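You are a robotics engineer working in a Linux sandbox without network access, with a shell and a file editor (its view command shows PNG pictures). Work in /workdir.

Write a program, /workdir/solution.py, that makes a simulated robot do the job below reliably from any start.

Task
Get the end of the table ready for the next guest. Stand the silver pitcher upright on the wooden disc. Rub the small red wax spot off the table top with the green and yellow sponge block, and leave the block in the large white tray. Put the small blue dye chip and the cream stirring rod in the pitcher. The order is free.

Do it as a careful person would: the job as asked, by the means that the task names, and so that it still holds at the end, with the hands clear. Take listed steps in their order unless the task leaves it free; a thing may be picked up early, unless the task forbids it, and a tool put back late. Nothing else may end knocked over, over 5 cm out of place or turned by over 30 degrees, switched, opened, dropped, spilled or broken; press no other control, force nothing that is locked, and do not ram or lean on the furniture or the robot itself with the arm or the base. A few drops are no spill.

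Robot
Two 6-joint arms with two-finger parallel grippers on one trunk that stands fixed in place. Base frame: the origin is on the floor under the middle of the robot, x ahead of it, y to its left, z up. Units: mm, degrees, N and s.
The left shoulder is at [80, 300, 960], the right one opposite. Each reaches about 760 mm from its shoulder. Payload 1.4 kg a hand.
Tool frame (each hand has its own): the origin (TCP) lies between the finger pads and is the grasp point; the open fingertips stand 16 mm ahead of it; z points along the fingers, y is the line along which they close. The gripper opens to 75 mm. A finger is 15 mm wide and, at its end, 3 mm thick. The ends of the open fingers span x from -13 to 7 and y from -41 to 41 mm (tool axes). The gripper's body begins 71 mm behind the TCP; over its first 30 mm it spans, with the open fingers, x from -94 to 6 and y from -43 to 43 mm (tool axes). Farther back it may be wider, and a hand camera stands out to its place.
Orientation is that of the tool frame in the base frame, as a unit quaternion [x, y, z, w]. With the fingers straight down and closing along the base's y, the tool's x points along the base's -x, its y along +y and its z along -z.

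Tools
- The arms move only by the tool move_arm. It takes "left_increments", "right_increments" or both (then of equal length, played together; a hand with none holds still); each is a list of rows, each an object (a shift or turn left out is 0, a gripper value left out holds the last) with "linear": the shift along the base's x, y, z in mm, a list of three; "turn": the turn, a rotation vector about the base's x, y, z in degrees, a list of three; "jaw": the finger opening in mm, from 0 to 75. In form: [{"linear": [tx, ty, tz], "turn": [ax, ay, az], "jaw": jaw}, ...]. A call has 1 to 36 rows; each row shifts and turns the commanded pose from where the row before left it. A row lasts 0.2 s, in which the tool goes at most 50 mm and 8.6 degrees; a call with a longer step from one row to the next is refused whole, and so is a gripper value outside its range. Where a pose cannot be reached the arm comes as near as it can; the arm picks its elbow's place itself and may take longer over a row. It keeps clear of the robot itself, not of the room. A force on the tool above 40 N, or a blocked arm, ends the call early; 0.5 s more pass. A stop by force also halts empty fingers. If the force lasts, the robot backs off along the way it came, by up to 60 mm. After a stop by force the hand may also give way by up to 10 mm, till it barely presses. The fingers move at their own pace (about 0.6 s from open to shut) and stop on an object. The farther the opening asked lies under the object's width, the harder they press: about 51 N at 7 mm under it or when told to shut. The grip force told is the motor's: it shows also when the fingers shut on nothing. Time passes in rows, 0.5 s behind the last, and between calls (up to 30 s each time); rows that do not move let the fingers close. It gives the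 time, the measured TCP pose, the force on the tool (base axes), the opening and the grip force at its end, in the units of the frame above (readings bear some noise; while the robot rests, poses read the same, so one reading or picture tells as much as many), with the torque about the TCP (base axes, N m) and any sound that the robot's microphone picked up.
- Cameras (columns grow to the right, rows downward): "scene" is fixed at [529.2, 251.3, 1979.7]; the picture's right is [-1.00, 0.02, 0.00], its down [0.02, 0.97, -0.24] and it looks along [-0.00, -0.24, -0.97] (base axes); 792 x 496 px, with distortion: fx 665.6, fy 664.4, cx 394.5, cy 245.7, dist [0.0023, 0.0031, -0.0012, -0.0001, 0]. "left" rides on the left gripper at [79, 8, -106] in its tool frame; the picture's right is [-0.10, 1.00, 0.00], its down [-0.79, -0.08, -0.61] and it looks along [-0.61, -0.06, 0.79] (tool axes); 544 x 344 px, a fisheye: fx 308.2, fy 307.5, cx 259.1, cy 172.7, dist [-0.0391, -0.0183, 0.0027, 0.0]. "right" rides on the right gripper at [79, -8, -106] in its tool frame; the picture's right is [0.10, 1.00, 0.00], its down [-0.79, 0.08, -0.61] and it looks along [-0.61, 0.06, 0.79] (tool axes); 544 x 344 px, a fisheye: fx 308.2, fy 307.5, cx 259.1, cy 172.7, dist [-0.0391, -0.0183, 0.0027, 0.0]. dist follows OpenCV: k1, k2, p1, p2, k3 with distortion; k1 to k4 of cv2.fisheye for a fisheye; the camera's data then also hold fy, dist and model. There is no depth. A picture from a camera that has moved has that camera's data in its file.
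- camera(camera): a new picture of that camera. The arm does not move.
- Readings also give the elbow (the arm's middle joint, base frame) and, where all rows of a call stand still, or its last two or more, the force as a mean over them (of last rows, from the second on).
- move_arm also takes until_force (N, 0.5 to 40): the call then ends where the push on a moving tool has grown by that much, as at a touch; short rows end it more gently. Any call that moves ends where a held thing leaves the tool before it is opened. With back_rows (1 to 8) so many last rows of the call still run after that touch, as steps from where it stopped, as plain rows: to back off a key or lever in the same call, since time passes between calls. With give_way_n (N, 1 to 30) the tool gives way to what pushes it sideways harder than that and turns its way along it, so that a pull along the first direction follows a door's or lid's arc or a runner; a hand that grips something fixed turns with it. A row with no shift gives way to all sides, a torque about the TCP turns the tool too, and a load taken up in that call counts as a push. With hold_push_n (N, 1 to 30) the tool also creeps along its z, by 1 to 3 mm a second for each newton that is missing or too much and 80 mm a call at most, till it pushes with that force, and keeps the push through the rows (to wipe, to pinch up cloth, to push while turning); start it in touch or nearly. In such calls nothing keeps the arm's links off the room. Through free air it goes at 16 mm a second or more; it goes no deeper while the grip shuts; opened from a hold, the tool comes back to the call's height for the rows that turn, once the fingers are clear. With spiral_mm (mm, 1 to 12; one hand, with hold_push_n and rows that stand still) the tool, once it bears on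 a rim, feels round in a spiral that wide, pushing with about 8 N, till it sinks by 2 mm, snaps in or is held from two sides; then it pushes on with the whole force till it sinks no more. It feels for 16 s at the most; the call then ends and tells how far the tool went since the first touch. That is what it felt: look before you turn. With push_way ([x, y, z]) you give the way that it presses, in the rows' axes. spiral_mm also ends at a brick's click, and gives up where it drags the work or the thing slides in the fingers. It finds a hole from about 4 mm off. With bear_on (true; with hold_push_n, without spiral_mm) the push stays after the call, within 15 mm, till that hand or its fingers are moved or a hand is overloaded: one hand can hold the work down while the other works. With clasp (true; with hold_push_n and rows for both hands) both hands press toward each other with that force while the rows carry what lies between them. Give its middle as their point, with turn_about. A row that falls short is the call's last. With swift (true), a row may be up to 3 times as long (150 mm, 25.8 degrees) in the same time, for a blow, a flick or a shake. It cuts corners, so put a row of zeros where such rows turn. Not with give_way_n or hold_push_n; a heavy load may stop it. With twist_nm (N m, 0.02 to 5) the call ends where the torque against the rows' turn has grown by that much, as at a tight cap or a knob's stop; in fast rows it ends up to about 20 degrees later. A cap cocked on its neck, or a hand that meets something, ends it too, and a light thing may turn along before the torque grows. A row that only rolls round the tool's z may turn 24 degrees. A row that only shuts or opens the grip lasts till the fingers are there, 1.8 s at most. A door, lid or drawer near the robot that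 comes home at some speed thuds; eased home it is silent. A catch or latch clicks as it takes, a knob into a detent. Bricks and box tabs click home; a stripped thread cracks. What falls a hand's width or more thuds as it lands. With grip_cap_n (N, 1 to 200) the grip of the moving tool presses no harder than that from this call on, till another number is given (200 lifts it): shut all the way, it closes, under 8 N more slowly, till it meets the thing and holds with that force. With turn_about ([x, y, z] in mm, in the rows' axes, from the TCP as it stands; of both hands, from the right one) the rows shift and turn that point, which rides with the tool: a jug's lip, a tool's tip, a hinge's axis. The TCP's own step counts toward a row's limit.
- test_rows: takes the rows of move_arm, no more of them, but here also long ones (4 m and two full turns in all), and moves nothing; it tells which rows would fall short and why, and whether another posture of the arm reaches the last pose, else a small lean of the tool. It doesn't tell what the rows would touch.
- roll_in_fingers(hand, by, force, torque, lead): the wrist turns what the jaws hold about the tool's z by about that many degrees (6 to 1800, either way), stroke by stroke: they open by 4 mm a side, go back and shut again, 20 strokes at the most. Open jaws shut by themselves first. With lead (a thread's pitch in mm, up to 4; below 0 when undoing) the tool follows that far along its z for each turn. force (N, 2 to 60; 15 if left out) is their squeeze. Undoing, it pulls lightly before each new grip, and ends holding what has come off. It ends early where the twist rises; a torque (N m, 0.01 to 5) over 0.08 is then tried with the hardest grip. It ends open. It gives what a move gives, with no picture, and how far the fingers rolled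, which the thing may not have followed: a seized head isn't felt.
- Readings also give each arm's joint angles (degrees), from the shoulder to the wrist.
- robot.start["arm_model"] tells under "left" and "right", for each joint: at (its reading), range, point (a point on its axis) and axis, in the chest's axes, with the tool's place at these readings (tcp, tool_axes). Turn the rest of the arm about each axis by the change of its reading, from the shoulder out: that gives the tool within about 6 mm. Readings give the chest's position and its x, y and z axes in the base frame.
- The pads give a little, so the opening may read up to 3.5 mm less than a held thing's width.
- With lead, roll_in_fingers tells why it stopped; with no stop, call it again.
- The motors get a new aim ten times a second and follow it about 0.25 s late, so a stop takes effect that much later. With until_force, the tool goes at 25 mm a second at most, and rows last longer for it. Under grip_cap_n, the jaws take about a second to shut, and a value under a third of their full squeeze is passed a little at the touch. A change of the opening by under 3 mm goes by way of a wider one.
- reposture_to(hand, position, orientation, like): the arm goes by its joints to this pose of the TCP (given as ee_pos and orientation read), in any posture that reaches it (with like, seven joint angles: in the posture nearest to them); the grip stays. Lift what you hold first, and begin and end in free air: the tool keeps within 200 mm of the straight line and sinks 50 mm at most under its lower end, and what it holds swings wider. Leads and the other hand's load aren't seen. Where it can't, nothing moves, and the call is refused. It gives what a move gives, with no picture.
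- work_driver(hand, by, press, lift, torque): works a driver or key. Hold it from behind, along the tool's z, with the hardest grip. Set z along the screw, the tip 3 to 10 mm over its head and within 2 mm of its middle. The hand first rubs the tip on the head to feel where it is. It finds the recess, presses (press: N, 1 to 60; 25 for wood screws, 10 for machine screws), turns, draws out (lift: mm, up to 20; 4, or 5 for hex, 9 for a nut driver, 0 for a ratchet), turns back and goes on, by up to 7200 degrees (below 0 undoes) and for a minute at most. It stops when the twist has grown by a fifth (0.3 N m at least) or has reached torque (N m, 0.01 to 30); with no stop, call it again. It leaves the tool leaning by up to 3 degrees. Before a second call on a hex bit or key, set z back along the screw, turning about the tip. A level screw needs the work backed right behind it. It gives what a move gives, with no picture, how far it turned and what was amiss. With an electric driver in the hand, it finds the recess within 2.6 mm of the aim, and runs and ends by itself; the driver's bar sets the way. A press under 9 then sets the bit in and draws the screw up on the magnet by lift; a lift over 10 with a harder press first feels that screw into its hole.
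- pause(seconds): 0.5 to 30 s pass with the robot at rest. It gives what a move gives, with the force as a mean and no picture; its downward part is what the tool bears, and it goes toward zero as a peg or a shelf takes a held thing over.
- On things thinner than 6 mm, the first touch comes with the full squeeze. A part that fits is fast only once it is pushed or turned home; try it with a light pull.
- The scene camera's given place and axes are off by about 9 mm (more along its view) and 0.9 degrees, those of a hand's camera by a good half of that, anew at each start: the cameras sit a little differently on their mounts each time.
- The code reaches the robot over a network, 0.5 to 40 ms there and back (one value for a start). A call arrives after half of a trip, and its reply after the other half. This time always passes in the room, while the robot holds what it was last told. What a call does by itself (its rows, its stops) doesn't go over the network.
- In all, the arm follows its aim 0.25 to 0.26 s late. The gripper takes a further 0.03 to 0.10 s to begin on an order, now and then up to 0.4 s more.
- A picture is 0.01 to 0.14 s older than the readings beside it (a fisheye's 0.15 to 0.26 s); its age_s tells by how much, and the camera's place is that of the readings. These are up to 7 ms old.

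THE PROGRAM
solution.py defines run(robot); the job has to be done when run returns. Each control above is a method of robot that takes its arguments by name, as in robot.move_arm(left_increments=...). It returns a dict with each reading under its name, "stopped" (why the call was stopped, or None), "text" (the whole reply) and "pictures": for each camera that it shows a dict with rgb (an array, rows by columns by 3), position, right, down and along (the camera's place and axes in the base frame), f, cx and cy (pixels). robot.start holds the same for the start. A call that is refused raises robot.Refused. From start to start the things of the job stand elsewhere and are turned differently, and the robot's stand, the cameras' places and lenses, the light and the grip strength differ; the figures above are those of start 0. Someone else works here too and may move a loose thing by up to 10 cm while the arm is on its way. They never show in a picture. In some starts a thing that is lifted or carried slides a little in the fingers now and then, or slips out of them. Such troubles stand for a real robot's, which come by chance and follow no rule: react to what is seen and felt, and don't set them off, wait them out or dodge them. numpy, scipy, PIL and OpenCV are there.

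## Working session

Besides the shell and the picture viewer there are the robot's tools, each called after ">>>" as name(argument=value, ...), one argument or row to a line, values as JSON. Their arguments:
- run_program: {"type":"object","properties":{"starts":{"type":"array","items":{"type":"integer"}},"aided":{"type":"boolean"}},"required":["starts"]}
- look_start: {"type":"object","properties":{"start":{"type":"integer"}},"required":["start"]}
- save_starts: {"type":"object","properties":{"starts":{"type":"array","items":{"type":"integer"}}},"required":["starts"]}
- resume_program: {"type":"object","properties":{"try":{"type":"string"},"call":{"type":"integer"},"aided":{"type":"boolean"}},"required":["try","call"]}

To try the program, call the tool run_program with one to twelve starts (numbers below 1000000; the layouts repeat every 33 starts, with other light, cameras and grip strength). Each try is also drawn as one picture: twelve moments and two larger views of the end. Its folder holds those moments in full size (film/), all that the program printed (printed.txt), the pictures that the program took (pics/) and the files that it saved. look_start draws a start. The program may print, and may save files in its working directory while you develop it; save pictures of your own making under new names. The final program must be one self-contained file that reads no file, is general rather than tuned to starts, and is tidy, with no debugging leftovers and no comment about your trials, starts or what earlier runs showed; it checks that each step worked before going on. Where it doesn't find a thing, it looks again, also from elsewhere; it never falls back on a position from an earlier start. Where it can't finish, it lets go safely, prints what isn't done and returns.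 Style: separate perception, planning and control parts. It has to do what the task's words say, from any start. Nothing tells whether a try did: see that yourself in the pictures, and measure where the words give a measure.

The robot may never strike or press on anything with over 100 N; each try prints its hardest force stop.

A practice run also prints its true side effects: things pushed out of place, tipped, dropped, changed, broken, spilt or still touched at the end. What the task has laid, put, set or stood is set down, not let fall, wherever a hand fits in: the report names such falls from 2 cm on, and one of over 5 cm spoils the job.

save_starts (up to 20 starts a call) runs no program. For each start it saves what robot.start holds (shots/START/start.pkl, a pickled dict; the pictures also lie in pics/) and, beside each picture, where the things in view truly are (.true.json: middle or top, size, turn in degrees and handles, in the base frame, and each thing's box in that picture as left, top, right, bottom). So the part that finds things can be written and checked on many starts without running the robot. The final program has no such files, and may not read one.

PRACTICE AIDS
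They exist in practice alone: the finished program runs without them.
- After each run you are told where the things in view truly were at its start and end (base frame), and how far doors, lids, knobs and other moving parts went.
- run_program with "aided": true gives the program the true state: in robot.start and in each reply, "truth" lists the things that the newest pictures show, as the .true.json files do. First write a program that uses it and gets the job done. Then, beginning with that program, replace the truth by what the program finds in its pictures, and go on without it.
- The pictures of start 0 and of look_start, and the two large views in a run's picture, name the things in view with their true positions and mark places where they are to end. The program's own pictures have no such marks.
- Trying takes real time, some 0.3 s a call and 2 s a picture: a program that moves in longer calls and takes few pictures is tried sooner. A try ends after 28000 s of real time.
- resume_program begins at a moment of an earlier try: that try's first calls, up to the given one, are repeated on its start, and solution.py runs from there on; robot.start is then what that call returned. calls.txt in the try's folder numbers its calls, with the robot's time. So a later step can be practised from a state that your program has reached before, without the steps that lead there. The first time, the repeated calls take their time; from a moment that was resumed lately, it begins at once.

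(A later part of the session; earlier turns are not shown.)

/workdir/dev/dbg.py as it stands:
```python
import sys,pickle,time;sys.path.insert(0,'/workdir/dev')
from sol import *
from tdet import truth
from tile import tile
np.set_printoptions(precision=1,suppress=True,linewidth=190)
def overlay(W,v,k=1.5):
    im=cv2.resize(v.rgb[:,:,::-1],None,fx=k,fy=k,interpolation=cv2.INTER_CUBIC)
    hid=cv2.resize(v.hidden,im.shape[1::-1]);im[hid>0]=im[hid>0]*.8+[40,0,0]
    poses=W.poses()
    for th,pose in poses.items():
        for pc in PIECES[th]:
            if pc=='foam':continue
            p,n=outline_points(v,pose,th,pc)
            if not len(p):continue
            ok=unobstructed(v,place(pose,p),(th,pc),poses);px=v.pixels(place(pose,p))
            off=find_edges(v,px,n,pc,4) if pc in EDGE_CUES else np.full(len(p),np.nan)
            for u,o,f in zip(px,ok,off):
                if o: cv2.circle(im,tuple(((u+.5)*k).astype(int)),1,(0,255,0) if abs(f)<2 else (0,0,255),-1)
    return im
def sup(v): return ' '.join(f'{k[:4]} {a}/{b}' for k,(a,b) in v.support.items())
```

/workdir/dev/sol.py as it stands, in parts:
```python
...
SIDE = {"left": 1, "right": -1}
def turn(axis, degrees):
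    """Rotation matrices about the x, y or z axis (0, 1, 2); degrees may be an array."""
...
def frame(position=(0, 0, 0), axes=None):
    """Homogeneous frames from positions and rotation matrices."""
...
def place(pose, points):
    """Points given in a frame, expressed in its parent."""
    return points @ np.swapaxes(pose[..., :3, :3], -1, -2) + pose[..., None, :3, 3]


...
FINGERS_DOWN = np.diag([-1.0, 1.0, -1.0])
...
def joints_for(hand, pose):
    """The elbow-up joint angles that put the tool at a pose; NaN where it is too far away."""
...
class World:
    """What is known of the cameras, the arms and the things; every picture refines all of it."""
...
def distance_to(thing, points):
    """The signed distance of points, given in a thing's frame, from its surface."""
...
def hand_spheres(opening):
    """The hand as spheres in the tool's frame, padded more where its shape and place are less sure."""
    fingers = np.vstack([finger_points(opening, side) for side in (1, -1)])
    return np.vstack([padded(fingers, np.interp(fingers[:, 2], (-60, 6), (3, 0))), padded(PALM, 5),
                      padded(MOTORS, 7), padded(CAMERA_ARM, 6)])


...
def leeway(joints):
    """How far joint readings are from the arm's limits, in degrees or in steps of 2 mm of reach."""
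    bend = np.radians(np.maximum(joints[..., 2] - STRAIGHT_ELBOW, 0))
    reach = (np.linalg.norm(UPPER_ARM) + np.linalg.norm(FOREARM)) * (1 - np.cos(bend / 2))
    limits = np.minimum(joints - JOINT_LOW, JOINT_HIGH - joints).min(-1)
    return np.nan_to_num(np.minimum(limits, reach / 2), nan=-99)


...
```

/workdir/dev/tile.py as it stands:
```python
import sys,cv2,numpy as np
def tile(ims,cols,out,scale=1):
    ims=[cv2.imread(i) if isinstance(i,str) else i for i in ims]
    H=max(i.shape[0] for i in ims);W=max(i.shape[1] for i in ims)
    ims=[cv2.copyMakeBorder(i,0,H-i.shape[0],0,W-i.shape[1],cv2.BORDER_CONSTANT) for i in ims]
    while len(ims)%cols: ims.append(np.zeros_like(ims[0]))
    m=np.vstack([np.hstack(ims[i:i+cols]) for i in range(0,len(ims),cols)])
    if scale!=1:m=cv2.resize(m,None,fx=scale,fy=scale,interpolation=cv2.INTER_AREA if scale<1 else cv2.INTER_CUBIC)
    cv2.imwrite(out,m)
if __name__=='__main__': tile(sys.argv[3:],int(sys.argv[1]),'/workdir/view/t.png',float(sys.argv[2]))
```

View /workdir/view/t.png

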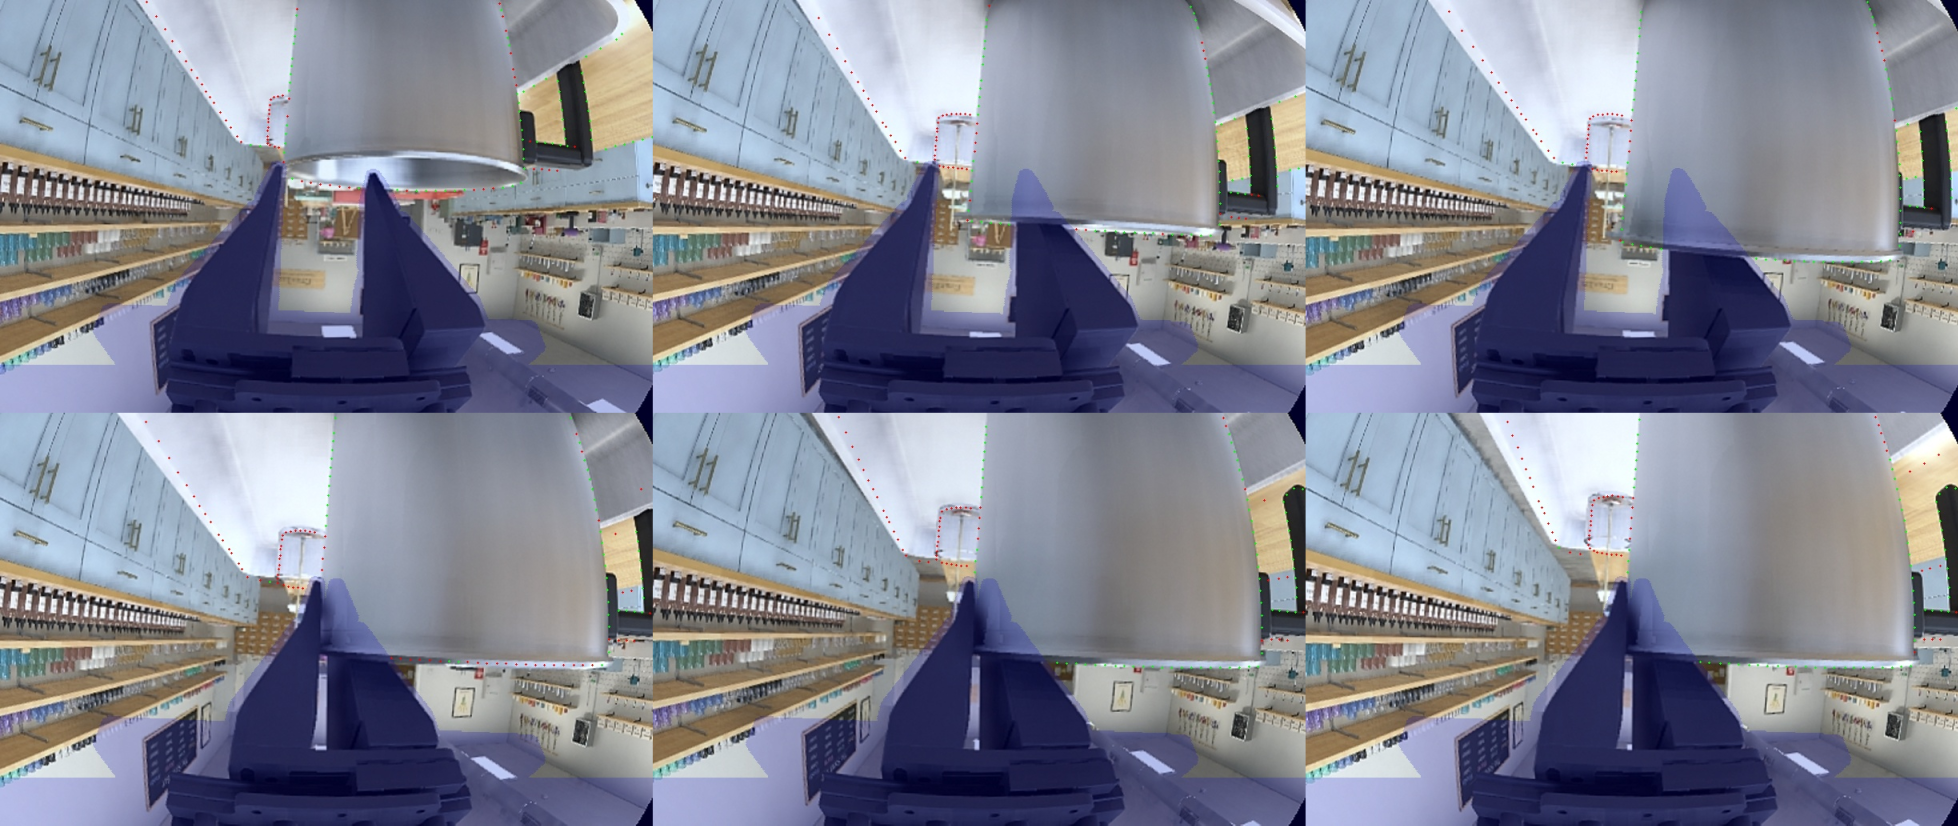

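```bash
cd /workdir; ls runs/009_start0/pics | head -40 | tr '\n' ' '; python3 - <<'E'
import sys;sys.path.insert(0,'dev')
from tile import *
import glob
R='runs/009_start0/'
sc=sorted(glob.glob(R+'pics/*scene.png'))
ims=[cv2.resize(cv2.imread(f)[170:290,390:500],None,fx=3.7,fy=3.7,interpolation=cv2.INTER_CUBIC) for f in sc[-5:]]
a=np.hstack(ims)
b=np.hstack([cv2.resize(cv2.imread(f),None,fx=.83,fy=.83) for f in (R+'o05_right.jpg',R+'o06_right.jpg',R+'o12_right.jpg')])
tile([a,b],1,'view/t.png')
E
```

```text
000_left.json 000_left.png 000_right.json 000_right.png 000_scene.json 000_scene.png 006_scene.json 006_scene.png 009_right.json 009_right.png 011_right.json 011_right.png 015_right.json 015_right.png 019_right.json 019_right.png 025_right.json 025_right.png 029_right.json 029_right.png 032_right.json 032_right.png 052_right.json 052_right.png 053_scene.json 053_scene.png 066_right.json 066_right.png 067_scene.json 067_scene.png 080_right.json 080_right.png 081_scene.json 081_scene.png 092_right.json 092_right.png 093_scene.json 093_scene.png 
```

View /workdir/view/t.png

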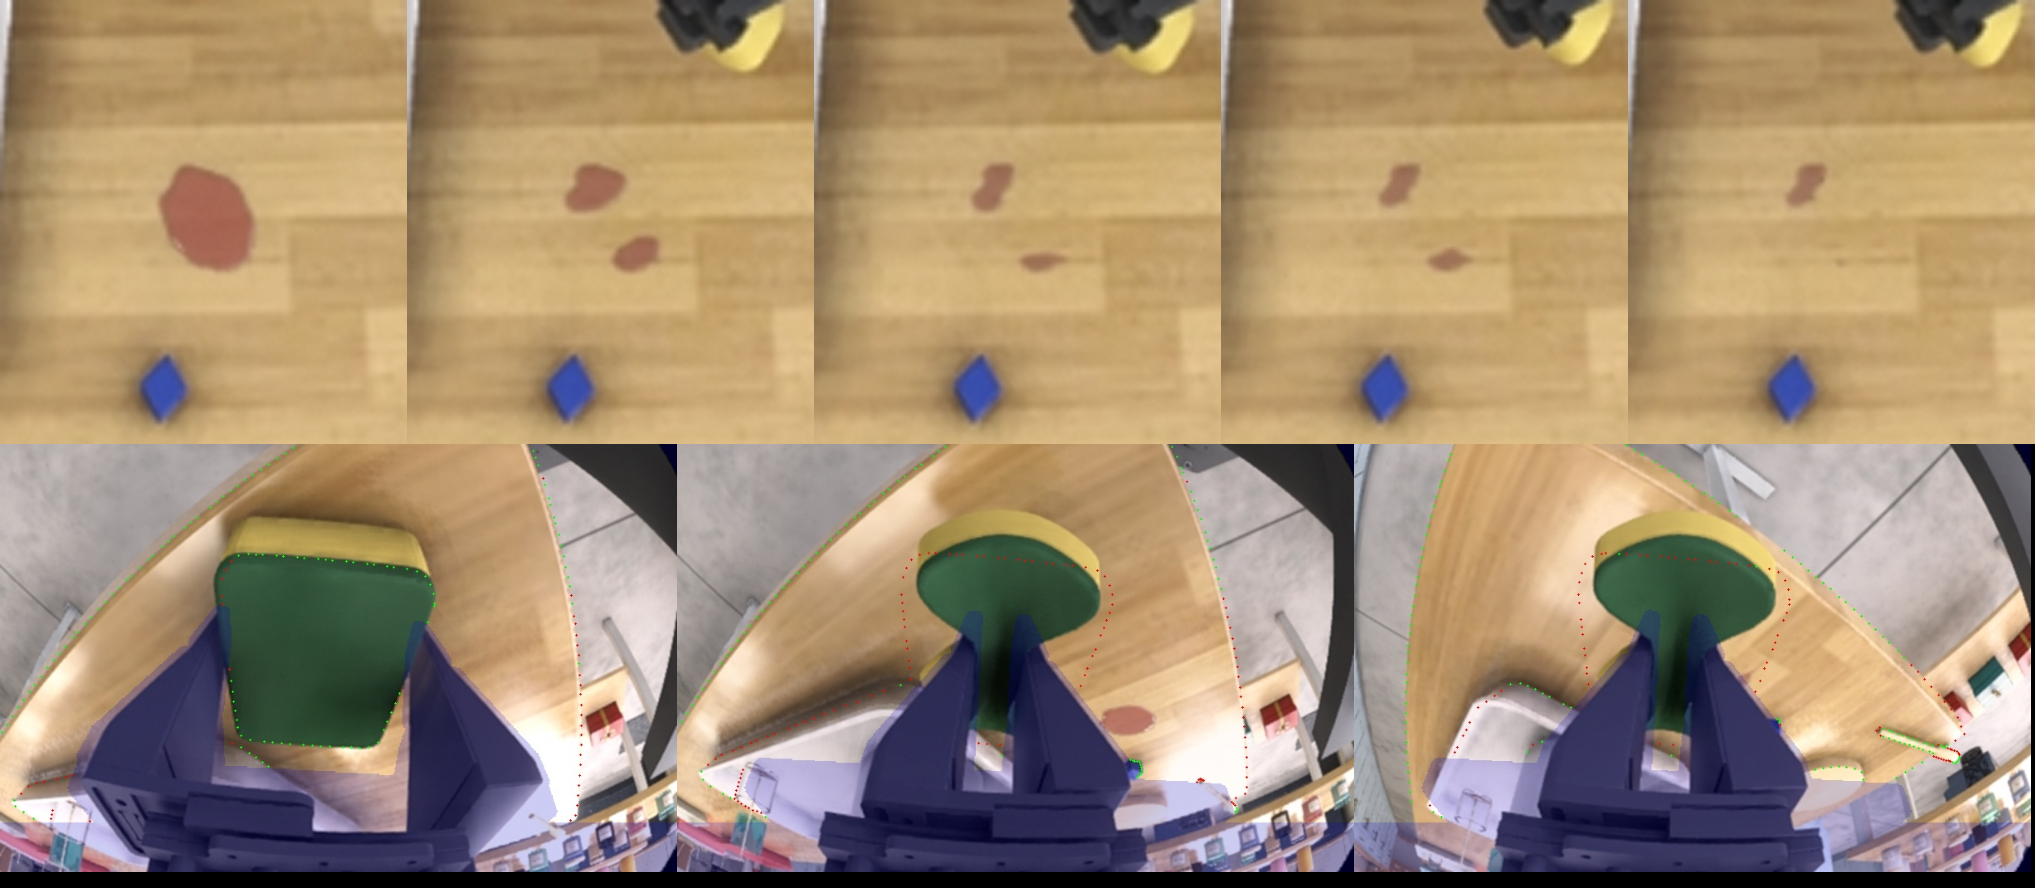

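```bash
cd /workdir; for r in 009_start0 009_start9; do ls -l --time-style=full-iso runs/$r/o*.jpg runs/$r/film.png | awk '{print $7,$9}' | cut -c1-8,19- | tr '\n' ' '; echo; grep camera runs/$r/calls.txt | tr '\n' ';'; echo; done; python3 - <<'E'
import sys;sys.path.insert(0,'dev')
from dbg import *
for s in range(40):
    d=pickle.load(open(f'shots/{s}/start.pkl','rb'));W=World(d)
    for h in SIDE:
        q=joints_for(h,W.told[h])
        if s in(22,25) or not np.allclose(q,W.joints[h],atol=.5) or leeway(W.joints[h])<8: print(s,h,W.joints[h],q,W.told[h][:3,3],W.told[h][:3,2],d[h+'_opening'])
print([ (s,pickle.load(open(f'shots/{s}/start.pkl','rb'))['left_ee_pos'],pickle.load(open(f'shots/{s}/start.pkl','rb'))['right_ee_pos']) for s in range(0,33,3)])
E
python3 - <<'E'
import sys;sys.path.insert(0,'/workdir/dev')
import numpy as np,pickle
from sol import *
A=[];
for run in '007_start5 007_start9 007_start12 007_start18 005_start0'.split():
    D=pickle.load(open(f'/workdir/runs/{run}/log.pkl','rb'));prev={};R=[]
    for e in D['log']:
        h=e['cam']
        if h=='scene':continue
        q=np.delete(e['read'][h+'_joint angles'],2);c=joints_for(h,frame(*e['cmd'][h]))
        if h in prev: R.append((c-q,np.sign(q-prev[h])))
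        prev[h]=q
    L=np.array([r[0] for r in R]);S=np.array([r[1] for r in R]);print(run,'signed',np.median(L*S,0).round(2),'mean',np.median(L,0).round(2),'sd',(1.48*np.median(abs(L-np.median(L*S,0)*S),0)).round(2))
E
```

```text
00:00:00 runs/009_start0/film.png 21:04:30 runs/009_start0/o01_right.jpg 21:04:41 runs/009_start0/o02_right.jpg 21:04:58 runs/009_start0/o03_right.jpg 21:05:32 runs/009_start0/o04_right.jpg 21:06:07 runs/009_start0/o05_right.jpg 21:06:39 runs/009_start0/o06_right.jpg 21:07:04 runs/009_start0/o07_right.jpg 21:09:07 runs/009_start0/o08_right.jpg 21:09:19 runs/009_start0/o09_scene.jpg 21:11:26 runs/009_start0/o10_right.jpg 21:11:35 runs/009_start0/o11_scene.jpg 21:13:36 runs/009_start0/o12_right.jpg 21:13:49 runs/009_start0/o13_scene.jpg 21:15:54 runs/009_start0/o14_right.jpg 21:16:04 runs/009_start0/o15_scene.jpg 
5 9.7 s camera;7 16.2 s camera;9 19.5 s camera;12 24.4 s camera;15 29.6 s camera;20 36.5 s camera;23 41.6 s camera;25 45.5 s camera;41 68.9 s camera;42 70.3 s camera;52 88.7 s camera;53 90.0 s camera;63 110.2 s camera;64 111.8 s camera;73 132.8 s camera;74 134.3 s camera;
00:00:00 runs/009_start9/film.png 21:04:15 runs/009_start9/o01_right.jpg 21:04:26 runs/009_start9/o02_right.jpg 21:04:43 runs/009_start9/o03_right.jpg 21:05:05 runs/009_start9/o04_right.jpg 21:05:24 runs/009_start9/o05_right.jpg 21:05:58 runs/009_start9/o06_right.jpg 21:06:22 runs/009_start9/o07_right.jpg 21:06:47 runs/009_start9/o08_right.jpg 21:07:31 runs/009_start9/o09_right.jpg 21:07:36 runs/009_start9/o10_scene.jpg 
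5 8.1 s camera;7 14.5 s camera;9 17.5 s camera;12 23.6 s camera;17 30.1 s camera;20 34.4 s camera;26 43.1 s camera;27 44.2 s camera;31 49.0 s camera;32 50.2 s camera;37 56.7 s camera;38 57.9 s camera;40 68.4 s camera;43 72.3 s camera;44 72.3 s camera;45 73.3 s camera;58 91.5 s camera;
8 left [-0.3  4.8 87.4 87.6 90.3 -0.4] [-0.3  4.7 87.4 87.5 90.3 -0.4] [ 306.   302.5 1033.5] [ 0.  0. -1.] 75.0
8 right [-36.2   1.4  90.8  87.7  90.4 -35.9] [-36.3   1.4  90.7  87.8  90.3 -36. ] [ 236.3 -462.8 1034.6] [-0. -0. -1.] 75.2
9 left [ 0.2  4.8 87.4 87.7 90.3 -0.2] [ 0.2  4.7 87.5 87.7 90.3 -0.2] [ 305.3  300.1 1033.4] [ 0.  0. -1.] 75.2
9 right [-36.2   1.4  90.8  87.7  90.2 -35.8] [-36.2   1.3  90.8  87.6  90.3 -35.8] [ 236.8 -462.2 1034.4] [-0. -0. -1.] 75.1
11 left [-0.2  4.8 87.7 87.2 89.5 -0.3] [-0.2  4.7 87.7 87.2 89.5 -0.3] [ 306.6  299.8 1031.9] [ 0. -0. -1.] 75.2
11 right [-36.2   1.4  90.7  86.   90.3 -36. ] [-36.2   1.4  90.7  86.1  90.2 -36. ] [ 242.4 -466.5 1033.7] [ 0. -0. -1.] 74.9
14 left [ 0.3  4.7 87.4 87.6 90.2 -0.3] [ 0.3  4.7 87.4 87.5 90.2 -0.2] [ 306.   299.4 1033.5] [ 0.  0. -1.] 75.0
14 right [-36.2   1.3  90.7  87.4  89.7 -36. ] [-36.2   1.3  90.7  87.4  89.8 -35.9] [ 238.5 -461.9 1034.5] [ 0. -0. -1.] 75.1
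15 left [ 0.3  4.9 87.4 87.6 90.5 -0.2] [ 0.3  4.8 87.5 87.6 90.5 -0.2] [ 306.   300.2 1032.8] [ 0.  0. -1.] 75.1
15 right [-36.2   1.4  90.8  87.5  90.3 -35.9] [-36.3   1.4  90.8  87.6  90.2 -35.9] [ 237.1 -462.7 1034.3] [ 0. -0. -1.] 74.9
16 left [ 0.1  4.9 87.4 87.5 89.8 -0.3] [ 0.2  4.9 87.3 87.5 89.8 -0.3] [ 306.8  298.9 1033. ] [ 0. -0. -1.] 75.0
16 right [-36.2   1.5  90.8  87.7  89.7 -35.9] [-36.2   1.5  90.8  87.7  89.7 -36. ] [ 237.7 -461.1 1033.7] [ 0.  0. -1.] 75.0
22 left [-0.4 29.1 96.5 54.3 90.2 -0.3] [-0.4 29.  96.6 54.3 90.2 -0.2] [398.7 303.  856.7] [ 0.  0. -1.] 75.2
22 right [ -0.2   7.6 117.9  53.4  89.9   0.2] [ -0.2   7.6 118.   53.3  89.9   0.1] [ 309.7 -300.6  886.9] [ 0.  0. -1.] 75.1
23 left [ 0.1  4.8 87.4 87.7 90.4 -0.2] [-0.   4.7 87.4 87.6 90.3 -0.2] [ 305.7  301.2 1033.5] [ 0.  0. -1.] 74.9
23 right [-36.2   1.3  90.8  87.6  90.5 -35.9] [-36.2   1.4  90.7  87.6  90.5 -35.9] [ 236.7 -463.2 1034.5] [-0. -0. -1.] 75.1
24 left [ 0.1  4.8 87.4 87.4 90.3 -0.3] [ 0.1  4.8 87.4 87.3 90.3 -0.2] [ 307.1  300.7 1032.9] [ 0.  0. -1.] 75.1
24 right [-36.2   1.4  90.8  87.5  90.3 -35.8] [-36.2   1.3  90.8  87.5  90.3 -35.9] [ 237.1 -462.8 1034.3] [ 0. -0. -1.] 75.0
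25 left [  0.5 -51.3 163.2  27.3  91.  -16. ] [  0.4 -51.4 163.2  27.3  90.9 -16.1] [248.8 313.5 880.2] [ 0.7  0.  -0.8] 74.8
25 right [  0.1   7.7 118.2  53.8  89.3  -0.4] [  0.1   7.7 118.2  53.8  89.3  -0.3] [ 306.5 -297.7  886.2] [ 0.  0. -1.] 75.1
28 left [-0.3  4.8 87.4 87.3 90.  -0.3] [-0.3  4.8 87.3 87.3 90.  -0.3] [ 307.5  301.6 1033.2] [ 0.  0. -1.] 75.1
28 right [-36.2   1.3  90.7  87.5  89.9 -36. ] [-36.1   1.3  90.7  87.6  90.  -35.9] [ 238.1 -461.8 1034.7] [ 0. -0. -1.] 74.7
31 left [-0.3  4.8 87.4 87.7 90.3 -0.3] [-0.2  4.8 87.4 87.7 90.3 -0.2] [ 305.7  302.2 1033.4] [ 0.  0. -1.] 74.9
31 right [-36.2   1.4  90.8  87.6  89.6 -36. ] [-36.1   1.4  90.7  87.6  89.7 -35.9] [ 238.3 -461.  1034. ] [ 0.  0. -1.] 75.3
[(0, [308.3, 301.4, 885.2], [306.6, -302.6, 884.3]), (3, [380.2, 407.0, 886.4], [377.2, -407.6, 885.0]), (6, [393.0, 299.9, 889.7], [293.5, -376.1, 884.2]), (9, [305.3, 300.1, 1033.4], [236.8, -462.2, 1034.4]), (12, [306.1, 301.9, 884.9], [305.9, -301.9, 884.3]), (15, [306.0, 300.2, 1032.8], [237.1, -462.7, 1034.3]), (18, [397.4, 301.3, 884.8], [292.3, -377.1, 883.9]), (21, [305.8, 300.9, 885.2], [306.6, -298.3, 884.5]), (24, [307.1, 300.7, 1032.9], [237.1, -462.8, 1034.3]), (27, [306.5, 300.9, 885.0], [308.7, -299.9, 885.0]), (30, [397.7, 297.0, 885.1], [292.8, -378.7, 884.3])]
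007_start5 signed [ 0.21  0.5  -1.31 -1.3   0.18  0.25] mean [-0.18  0.45 -2.67  2.23 -0.19 -0.01] sd [0.31 1.05 3.64 1.82 0.55 0.28]
007_start9 signed [0.17 0.48 0.56 0.41 0.33 0.34] mean [-0.12 -0.16  0.06 -0.14  0.07 -0.03] sd [0.08 0.14 0.22 0.25 0.18 0.15]
007_start12 signed [0.13 0.66 0.5  0.35 0.34 0.23] mean [-0.06  0.01 -0.32  0.17 -0.13 -0.02] sd [0.12 0.33 0.36 0.39 0.14 0.2 ]
007_start18 signed [0.14 0.68 0.51 0.46 0.35 0.25] mean [-0.08  0.15 -0.87  1.1  -0.17  0.13] sd [0.12 0.42 1.53 1.82 0.21 0.13]
005_start0 signed [0.18 0.6  0.43 0.21 0.32 0.27] mean [-0.02 -0.12 -0.09 -0.06  0.04 -0.07] sd [0.16 0.57 0.71 0.4  0.19 0.19]
```

```bash
cd /workdir; cat > /tmp/a.py <<'E'
import sys;sys.path.insert(0,'/workdir/dev')
from dbg import *
def gap(T,S): return (distance_to('pitcher',place(T,S[:,:3]))-S[:,3]).min(-1)
for name,S in (('padded',hand_spheres(26)),('bare',hand_spheres(26)*[1,1,1,0])):
  for pitch in range(-10,50,5):
    best=None
    for x in range(-56,50,4):
        R=turn(2,90)@turn(1,-pitch)@FINGERS_DOWN;zs=np.arange(130,15,-1.)
        T=frame(np.stack([0*zs,0*zs+x,zs],1),R);g=gap(T,S);bad=np.where(g<3)[0];i=(bad[0] if len(bad) else len(zs))-1
        if i>=0 and(best is None or zs[i]<best[1]):best=(x,zs[i],place(T[i],np.array([[0,0,16.]]))[0,2].round())
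    print(name,pitch,best)
E
python3 /tmp/a.py; ls view; python3 - <<'E'
import sys;sys.path.insert(0,'/workdir/dev')
import cv2
from tile import *
import glob
print(glob.glob('/workdir/runs/004_start0/pics/*.png'), glob.glob('/workdir/runs/006_start0/pics/*.png'))
E
```

```text
padded -10 (-40, np.float64(84.0), np.float64(68.0))
padded -5 (-36, np.float64(75.0), np.float64(59.0))
padded 0 (-32, np.float64(68.0), np.float64(52.0))
padded 5 (-28, np.float64(64.0), np.float64(48.0))
padded 10 (-20, np.float64(62.0), np.float64(46.0))
padded 15 (-16, np.float64(58.0), np.float64(43.0))
padded 20 (-4, np.float64(54.0), np.float64(39.0))
padded 25 (4, np.float64(55.0), np.float64(40.0))
padded 30 (12, np.float64(56.0), np.float64(42.0))
padded 35 (20, np.float64(55.0), np.float64(42.0))
padded 40 (28, np.float64(56.0), np.float64(44.0))
padded 45 (28, np.float64(63.0), np.float64(52.0))
bare -10 (-40, np.float64(80.0), np.float64(64.0))
bare -5 (-36, np.float64(71.0), np.float64(55.0))
bare 0 (-36, np.float64(65.0), np.float64(49.0))
bare 5 (-28, np.float64(58.0), np.float64(42.0))
bare 10 (-24, np.float64(51.0), np.float64(35.0))
bare 15 (-16, np.float64(48.0), np.float64(33.0))
bare 20 (-8, np.float64(50.0), np.float64(35.0))
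bare 25 (0, np.float64(46.0), np.float64(31.0))
bare 30 (8, np.float64(44.0), np.float64(30.0))
bare 35 (16, np.float64(47.0), np.float64(34.0))
bare 40 (24, np.float64(49.0), np.float64(37.0))
bare 45 (28, np.float64(57.0), np.float64(46.0))
a.png
m0.png
m12.png
m18.png
m24.png
m30.png
m6.png
o0.png
o12.png
o24.png
t.png
['/workdir/runs/004_start0/pics/000_scene.png', '/workdir/runs/004_start0/pics/006_scene.png', '/workdir/runs/004_start0/pics/018_right.png', '/workdir/runs/004_start0/pics/015_right.png', '/workdir/runs/004_start0/pics/000_left.png', '/workdir/runs/004_start0/pics/027_scene.png', '/workdir/runs/004_start0/pics/023_right.png', '/workdir/runs/004_start0/pics/021_right.png', '/workdir/runs/004_start0/pics/016_scene.png', '/workdir/runs/004_start0/pics/000_right.png', '/workdir/runs/004_start0/pics/013_right.png', '/workdir/runs/004_start0/pics/010_right.png', '/workdir/runs/004_start0/pics/025_right.png', '/workdir/runs/004_start0/pics/008_right.png'] ['/workdir/runs/006_start0/pics/020_scene.png', '/workdir/runs/006_start0/pics/032_right.png', '/workdir/runs/006_start0/pics/000_scene.png', '/workdir/runs/006_start0/pics/042_right.png', '/workdir/runs/006_start0/pics/010_scene.png', '/workdir/runs/006_start0/pics/000_left.png', '/workdir/runs/006_start0/pics/039_right.png', '/workdir/runs/006_start0/pics/035_right.png', '/workdir/runs/006_start0/pics/011_right.png', '/workdir/runs/006_start0/pics/021_right.png', '/workdir/runs/006_start0/pics/026_scene.png', '/workdir/runs/006_start0/pics/016_right.png', '/workdir/runs/006_start0/pics/000_right.png', '/workdir/runs/006_start0/pics/015_scene.png', '/workdir/runs/006_start0/pics/031_scene.png', '/workdir/runs/006_start0/pics/027_right.png']
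```

```bash
cd /workdir; ls; ls parts dev runs; wc -l parts/*.py dev/*.py; cat parts/p0_base.py
```

```text
dev
parts
pics
runs
shots
solution.py
start0
view
dev:
__pycache__
ana.py
ana2.py
build.py
dbg.py
drv.py
errm.py
fing.py
fing2.py
fs.py
geo0.py
kin.py
kin0.py
mont.py
off.py
ortho.py
prof.py
rodv.py
sh.pkl
shape.py
sol.py
t_tab.py
t_track.py
tab.pkl
tdet.py
tile.py
x1.py
xp.py

parts:
p0_base.py
p1_see.py
p2_fit.py
p3_world.py
p4_space.py
p6_arms.py

runs:
003_start0
004_start0
005_start0
006_start0
007_start12
007_start18
007_start5
007_start9
008_start0
008_start5
008_start9
009_start0
009_start5
009_start9
   256 parts/p0_base.py
   305 parts/p1_see.py
   244 parts/p2_fit.py
   284 parts/p3_world.py
   192 parts/p4_space.py
    89 parts/p6_arms.py
    55 dev/ana.py
    37 dev/ana2.py
     4 dev/build.py
    20 dev/dbg.py
    41 dev/drv.py
    49 dev/errm.py
    15 dev/fing.py
    14 dev/fing2.py
    12 dev/fs.py
    25 dev/geo0.py
    41 dev/kin.py
    23 dev/kin0.py
    14 dev/mont.py
    11 dev/off.py
    29 dev/ortho.py
    20 dev/prof.py
    13 dev/rodv.py
    39 dev/shape.py
  1370 dev/sol.py
    26 dev/t_tab.py
    22 dev/t_track.py
    34 dev/tdet.py
    10 dev/tile.py
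    48 dev/x1.py
    71 dev/xp.py
  3413 total
"""Gets the end of the table ready for the next guest.

The wax spot is rubbed off with the sponge, the sponge is left in the tray, the dye chip and the
stirring rod go into the pitcher, and the pitcher is stood on the wooden disc.

Parts: geometry, perception, planning, control, and the job itself.  Units are mm, degrees and N.
"""
import itertools

import cv2
import numpy as np
from scipy.sparse.csgraph import dijkstra
from scipy.spatial import ConvexHull
from scipy.spatial.transform import Rotation

# ======================================================================================
# Geometry: frames, the arms and the shapes of the things
# ======================================================================================

UP = np.array([0.0, 0.0, 1.0])
SIDE = {"left": 1, "right": -1}


def turn(axis, degrees):
    """Rotation matrices about the x, y or z axis (0, 1, 2); degrees may be an array."""
    angle = np.radians(np.asarray(degrees, float))
    i, j = (axis + 1) % 3, (axis + 2) % 3
    matrix = np.zeros(angle.shape + (3, 3))
    matrix[..., axis, axis] = 1
    matrix[..., i, i] = matrix[..., j, j] = np.cos(angle)
    matrix[..., j, i] = np.sin(angle)
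    matrix[..., i, j] = -np.sin(angle)
    return matrix


def frame(position=(0, 0, 0), axes=None):
    """Homogeneous frames from positions and rotation matrices."""
    position = np.asarray(position, float)
    axes = np.eye(3) if axes is None else np.asarray(axes, float)
    result = np.zeros(np.broadcast_shapes(position.shape[:-1], axes.shape[:-2]) + (4, 4))
    result[..., :3, :3], result[..., :3, 3], result[..., 3, 3] = axes, position, 1
    return result


def inverse(pose):
    axes = np.swapaxes(pose[..., :3, :3], -1, -2)
    return frame(-(axes @ pose[..., :3, 3:])[..., 0], axes)


def place(pose, points):
    """Points given in a frame, expressed in its parent."""
    return points @ np.swapaxes(pose[..., :3, :3], -1, -2) + pose[..., None, :3, 3]


def shifted(pose, shift):
    result = np.array(pose, float)
    result[..., :3, 3] += shift
    return result


def standing(x, y, z, yaw=0.0):
    """The frame of an upright thing."""
    return frame(np.stack(np.broadcast_arrays(x, y, z), -1), turn(2, yaw))


def heading(vector):
    return np.degrees(np.arctan2(vector[..., 1], vector[..., 0]))


def yaw_of(pose):
    return heading(pose[..., :3, 0])


def wrap(degrees):
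    return (degrees + 180) % 360 - 180


def unit(vector):
    return vector / (np.linalg.norm(vector, axis=-1, keepdims=True) + 1e-12)


def from_rotvec(degrees):
    return Rotation.from_rotvec(degrees, degrees=True).as_matrix()


def to_rotvec(axes):
    return Rotation.from_matrix(axes).as_rotvec(degrees=True)


def gap_between(a, b):
    """How far apart two frames are: (mm, degrees)."""
    trace = np.einsum("...ij,...ij", a[..., :3, :3], b[..., :3, :3])
    return (np.linalg.norm(a[..., :3, 3] - b[..., :3, 3], axis=-1),
            np.degrees(np.arccos(np.clip((trace - 1) / 2, -1, 1))))


def between(a, b, shares):
    """Frames on the straight way from one frame to another."""
    shares = np.asarray(shares, float)[:, None]
    return frame(a[:3, 3] + shares * (b - a)[:3, 3],
                 from_rotvec(shares * to_rotvec(b[:3, :3] @ a[:3, :3].T)) @ a[:3, :3])


def tilt_of(pose):
    return np.degrees(np.arccos(np.clip(pose[..., 2, 2], -1, 1)))


def flat_distance(a, b):
    return np.linalg.norm(a[..., :2, 3] - b[..., :2, 3], axis=-1)


UPPER_ARM = np.array([0.0, 0.0, 264.0])
FOREARM = np.array([245.0, 0.0, 60.0])
WRIST_DROP = 74.0
WRIST_TO_TCP = np.array([44.0, 0.0, 166.3])
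FINGERS_DOWN = np.diag([-1.0, 1.0, -1.0])
JOINT_LOW = np.array([-148.0, -88.0, 2.0, -88.0, 2.0, -118.0])
JOINT_HIGH = np.array([173.0, 118.0, 175.0, 88.0, 178.0, 118.0])
STRAIGHT_ELBOW = np.degrees(np.arctan2(FOREARM[2], FOREARM[0]))
FULL_OPENING = 75.0
FINGERTIP = 16.0


def arm_base(hand):
    return np.array([60.0, 300.0 * SIDE[hand], 960.0])


def arm_chain(hand, joints):
    """The tool's frame, and a point on each joint's axis with the axis itself."""
    q, s = np.asarray(joints, float), SIDE[hand]
    axes = turn(2, -s * q[..., 0])
    pitch_axis = axes[..., 1]
    shoulder = arm_base(hand) + 20.0 * axes[..., 0]
    axes = axes @ turn(1, q[..., 1])
    elbow = shoulder + axes @ UPPER_ARM
    axes = axes @ turn(1, q[..., 2] - 90)
    knuckle = elbow + axes @ FOREARM
    axes = axes @ turn(1, q[..., 3] - 90)
    wrist = knuckle - WRIST_DROP * axes[..., 2]
    swing_axis = s * axes[..., 0]
    axes = axes @ turn(0, s * (q[..., 4] - 90)) @ turn(2, s * q[..., 5]) @ FINGERS_DOWN
    points = np.stack([arm_base(hand) + 0 * wrist, shoulder, elbow, knuckle, wrist, wrist], -2)
    spin = np.stack([-s * UP + 0 * wrist, pitch_axis, pitch_axis, pitch_axis, swing_axis, -s * axes[..., 2]], -2)
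    return frame(wrist + axes @ WRIST_TO_TCP, axes), points, spin


def tool_pose(hand, joints):
    return arm_chain(hand, joints)[0]


def joints_for(hand, pose):
    """The elbow-up joint angles that put the tool at a pose; NaN where it is too far away."""
    s, axes = SIDE[hand], pose[..., :3, :3]
    wrist = pose[..., :3, 3] - axes @ WRIST_TO_TCP - arm_base(hand)
    yaw = heading(wrist)
    m = turn(2, -yaw) @ axes @ FINGERS_DOWN
    pitch = np.arctan2(m[..., 0, 2], m[..., 2, 2])
    swing = np.degrees(np.arcsin(np.clip(-m[..., 1, 2], -1, 1)))
    roll = np.degrees(np.arctan2(m[..., 1, 0], m[..., 1, 1]))
    out = np.hypot(wrist[..., 0], wrist[..., 1]) - 20.0 + WRIST_DROP * np.sin(pitch)
    up = wrist[..., 2] + WRIST_DROP * np.cos(pitch)
    a, b = np.linalg.norm(UPPER_ARM), np.linalg.norm(FOREARM)
    cosine = (out ** 2 + up ** 2 - a * a - b * b) / (2 * a * b)
    bend = np.arccos(np.where(np.abs(cosine) <= 1, cosine, np.nan))
    shoulder = np.degrees(np.arctan2(out, up) - np.arctan2(b * np.sin(bend), a + b * np.cos(bend)))
    elbow = np.degrees(bend) + STRAIGHT_ELBOW
    return np.stack([-s * yaw, shoulder, elbow, np.degrees(pitch) - shoulder - elbow + 180,
                     90 + s * swing, s * roll], -1)


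def aimed_tool(hand, position, pitch, roll=0.0, swing=0.0):
    """A tool pose whose fingers lean outward, away from the arm's base, by pitch."""
    position = np.asarray(position, float)
    axes = turn(2, heading(position - arm_base(hand))) @ turn(1, -np.asarray(pitch)) @ turn(0, swing)
    return frame(position, axes @ turn(2, roll) @ FINGERS_DOWN)


def ring(length, width, corner, z, count=4):
    """The outline of a rounded rectangle at a height, anticlockwise."""
    points = []
    for quarter, (sx, sy) in enumerate([(1, 1), (-1, 1), (-1, -1), (1, -1)]):
        for angle in (quarter + np.linspace(0, 1, count)) * np.pi / 2:
            points.append([sx * (length / 2 - corner) + corner * np.cos(angle),
                           sy * (width / 2 - corner) + corner * np.sin(angle), z])
    return np.array(points)


def circle(radius, z, count=48):
    angle = np.arange(count) * 2 * np.pi / count
    return np.stack([radius * np.cos(angle), radius * np.sin(angle), np.full(count, float(z))], 1)


def box(xs, ys, zs):
    return np.array(list(itertools.product(xs, ys, zs)), float)


def rod_piece(radius, start, end):
    return np.vstack([circle(radius, x, 12)[:, [2, 0, 1]] + [0, 0, ROD_AXIS_Z + ROD_SLOPE * x] for x in (start, end)])


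# Each thing's frame lies under its middle, on what it stands on.  The table's is the middle of its near
# edge with x along its length; x points to the pitcher's handle and to the rod's thick end.
TABLE_Z, TABLE_WIDTH, TABLE_LENGTH, TABLE_THICKNESS = 900.0, 576.0, 1600.0, 30.0
TRAY_LENGTH, TRAY_WIDTH, TRAY_HEIGHT, TRAY_FLOOR, TRAY_SLOPE = 422.0, 236.0, 40.0, 4.0, 17.0
PITCHER_RADIUS, PITCHER_LIP, PITCHER_HEIGHT = 59.5, 62.0, 112.0
HANDLE_X, HANDLE_Z, HANDLE_HALF_WIDTH = (106.5, 117.5), (23.0, 100.5), 8.5
DISC_RADIUS, DISC_HEIGHT = 60.0, 14.0
SPONGE_LENGTH, SPONGE_WIDTH, SPONGE_HEIGHT = 90.0, 60.0, 32.0
CHIP_LENGTH, CHIP_WIDTH, CHIP_HEIGHT = 30.0, 20.5, 11.5
ROD_HALF, ROD_NECK, ROD_THIN, ROD_THICK, ROD_AXIS_Z, ROD_SLOPE = 90.0, 33.0, 4.0, 8.0, 7.0, 0.033
JAR_RADIUS, JAR_HEIGHT, WICK_RADIUS, WICK_HEIGHT = 26.0, 50.0, 20.0, 122.0

CHIP_FACE = np.array([[1, 0, 0], [0, 1, 0], [-1, 0, 0], [0, -1, 0]]) * [CHIP_LENGTH / 2, CHIP_WIDTH / 2, 0]

# The convex pieces of each thing, as their corner points.
PIECES = {
    "table": {"table": box((0, TABLE_LENGTH), (-TABLE_WIDTH / 2, TABLE_WIDTH / 2), (0,))},
    "tray": {"tray": np.vstack([ring(TRAY_LENGTH, TRAY_WIDTH, 30, TRAY_HEIGHT),
                                ring(TRAY_LENGTH, TRAY_WIDTH, 30, TRAY_HEIGHT - 4),
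                                ring(TRAY_LENGTH - 2 * TRAY_SLOPE, TRAY_WIDTH - 2 * TRAY_SLOPE, 15, 1)])},
    "pitcher": {"body": np.vstack([circle(PITCHER_RADIUS, 3), circle(PITCHER_LIP, PITCHER_HEIGHT)]),
                "grip": box(HANDLE_X, (-HANDLE_HALF_WIDTH, HANDLE_HALF_WIDTH), HANDLE_Z),
                "bar": box((PITCHER_RADIUS, HANDLE_X[1]), (-HANDLE_HALF_WIDTH, HANDLE_HALF_WIDTH),
                           (HANDLE_Z[1] - 12, HANDLE_Z[1]))},
    "disc": {"disc": np.vstack([circle(DISC_RADIUS, 3), circle(DISC_RADIUS, DISC_HEIGHT)])},
    "sponge": {"scourer": np.vstack([ring(SPONGE_LENGTH + 1, SPONGE_WIDTH + 1, 7, z) for z in (25, SPONGE_HEIGHT)]),
               "foam": np.vstack([ring(SPONGE_LENGTH, SPONGE_WIDTH, 8, z) for z in (0, 25)])},
    "chip": {"chip": np.vstack([CHIP_FACE, CHIP_FACE + [0, 0, CHIP_HEIGHT]])},
    "rod": {"shaft": rod_piece(ROD_THIN, -ROD_HALF, ROD_NECK), "knob": rod_piece(ROD_THICK, ROD_NECK, ROD_HALF)},
    "jar": {"jar": np.vstack([circle(JAR_RADIUS, 0, 16), circle(JAR_RADIUS, JAR_HEIGHT, 16)])},
}

# A finger's sections along the tool's z: how far it reaches toward -x, and how thick it is.
FINGER_Z = np.array([16.0, 8.0, 0.0, -10.0, -20.0, -30.0, -40.0, -50.0, -65.0])
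FINGER_BACK = np.array([-9.0, -15.0, -22.0, -31.0, -40.0, -51.0, -67.0, -96.0, -97.0])
FINGER_THICKNESS = np.array([3.0, 4.5, 6.0, 8.0, 12.0, 16.0, 20.0, 25.0, 26.0])
FINGER_FRONT = 6.0


def finger_points(opening, side):
    """Points on one finger's surface, in the tool's frame."""
    return (FINGER + [0, opening / 2, 0]) * [1, side, 1]


def finger_section(z):
    back, thickness = (np.interp(-z, -FINGER_Z, values) for values in (FINGER_BACK, FINGER_THICKNESS))
    return box(np.linspace(back, FINGER_FRONT, int((FINGER_FRONT - back) / (6 if z > -25 else 11)) + 2),
               (0, thickness), (z,))


FINGER = np.vstack([finger_section(z) for z in (16, 11, 6, 0, -6, -12, -19, -26, -34, -42, -50, -60)])
PALM = np.vstack([box(np.linspace(-94, 6, 9), np.linspace(-43, 43, 8), (-71,)),
                  box(np.linspace(-94, 6, 7), (-43, 43), (-86, -100)), box((-94, 6), (-22, 0, 22), (-86, -100))])
MOTORS = np.vstack([circle(radius, z, 10) + [-44, 0, 0] for radius, z in ((30, -115), (34, -140), (38, -180))])
CAMERA_ARM = np.vstack([box((10, 25, 40, 55), (-8, 8), (-106,)), box((70, 102), (-20, 0, 20), (-114,)),
                        box((86,), (-20, 0, 20), (-98, -130))])
```

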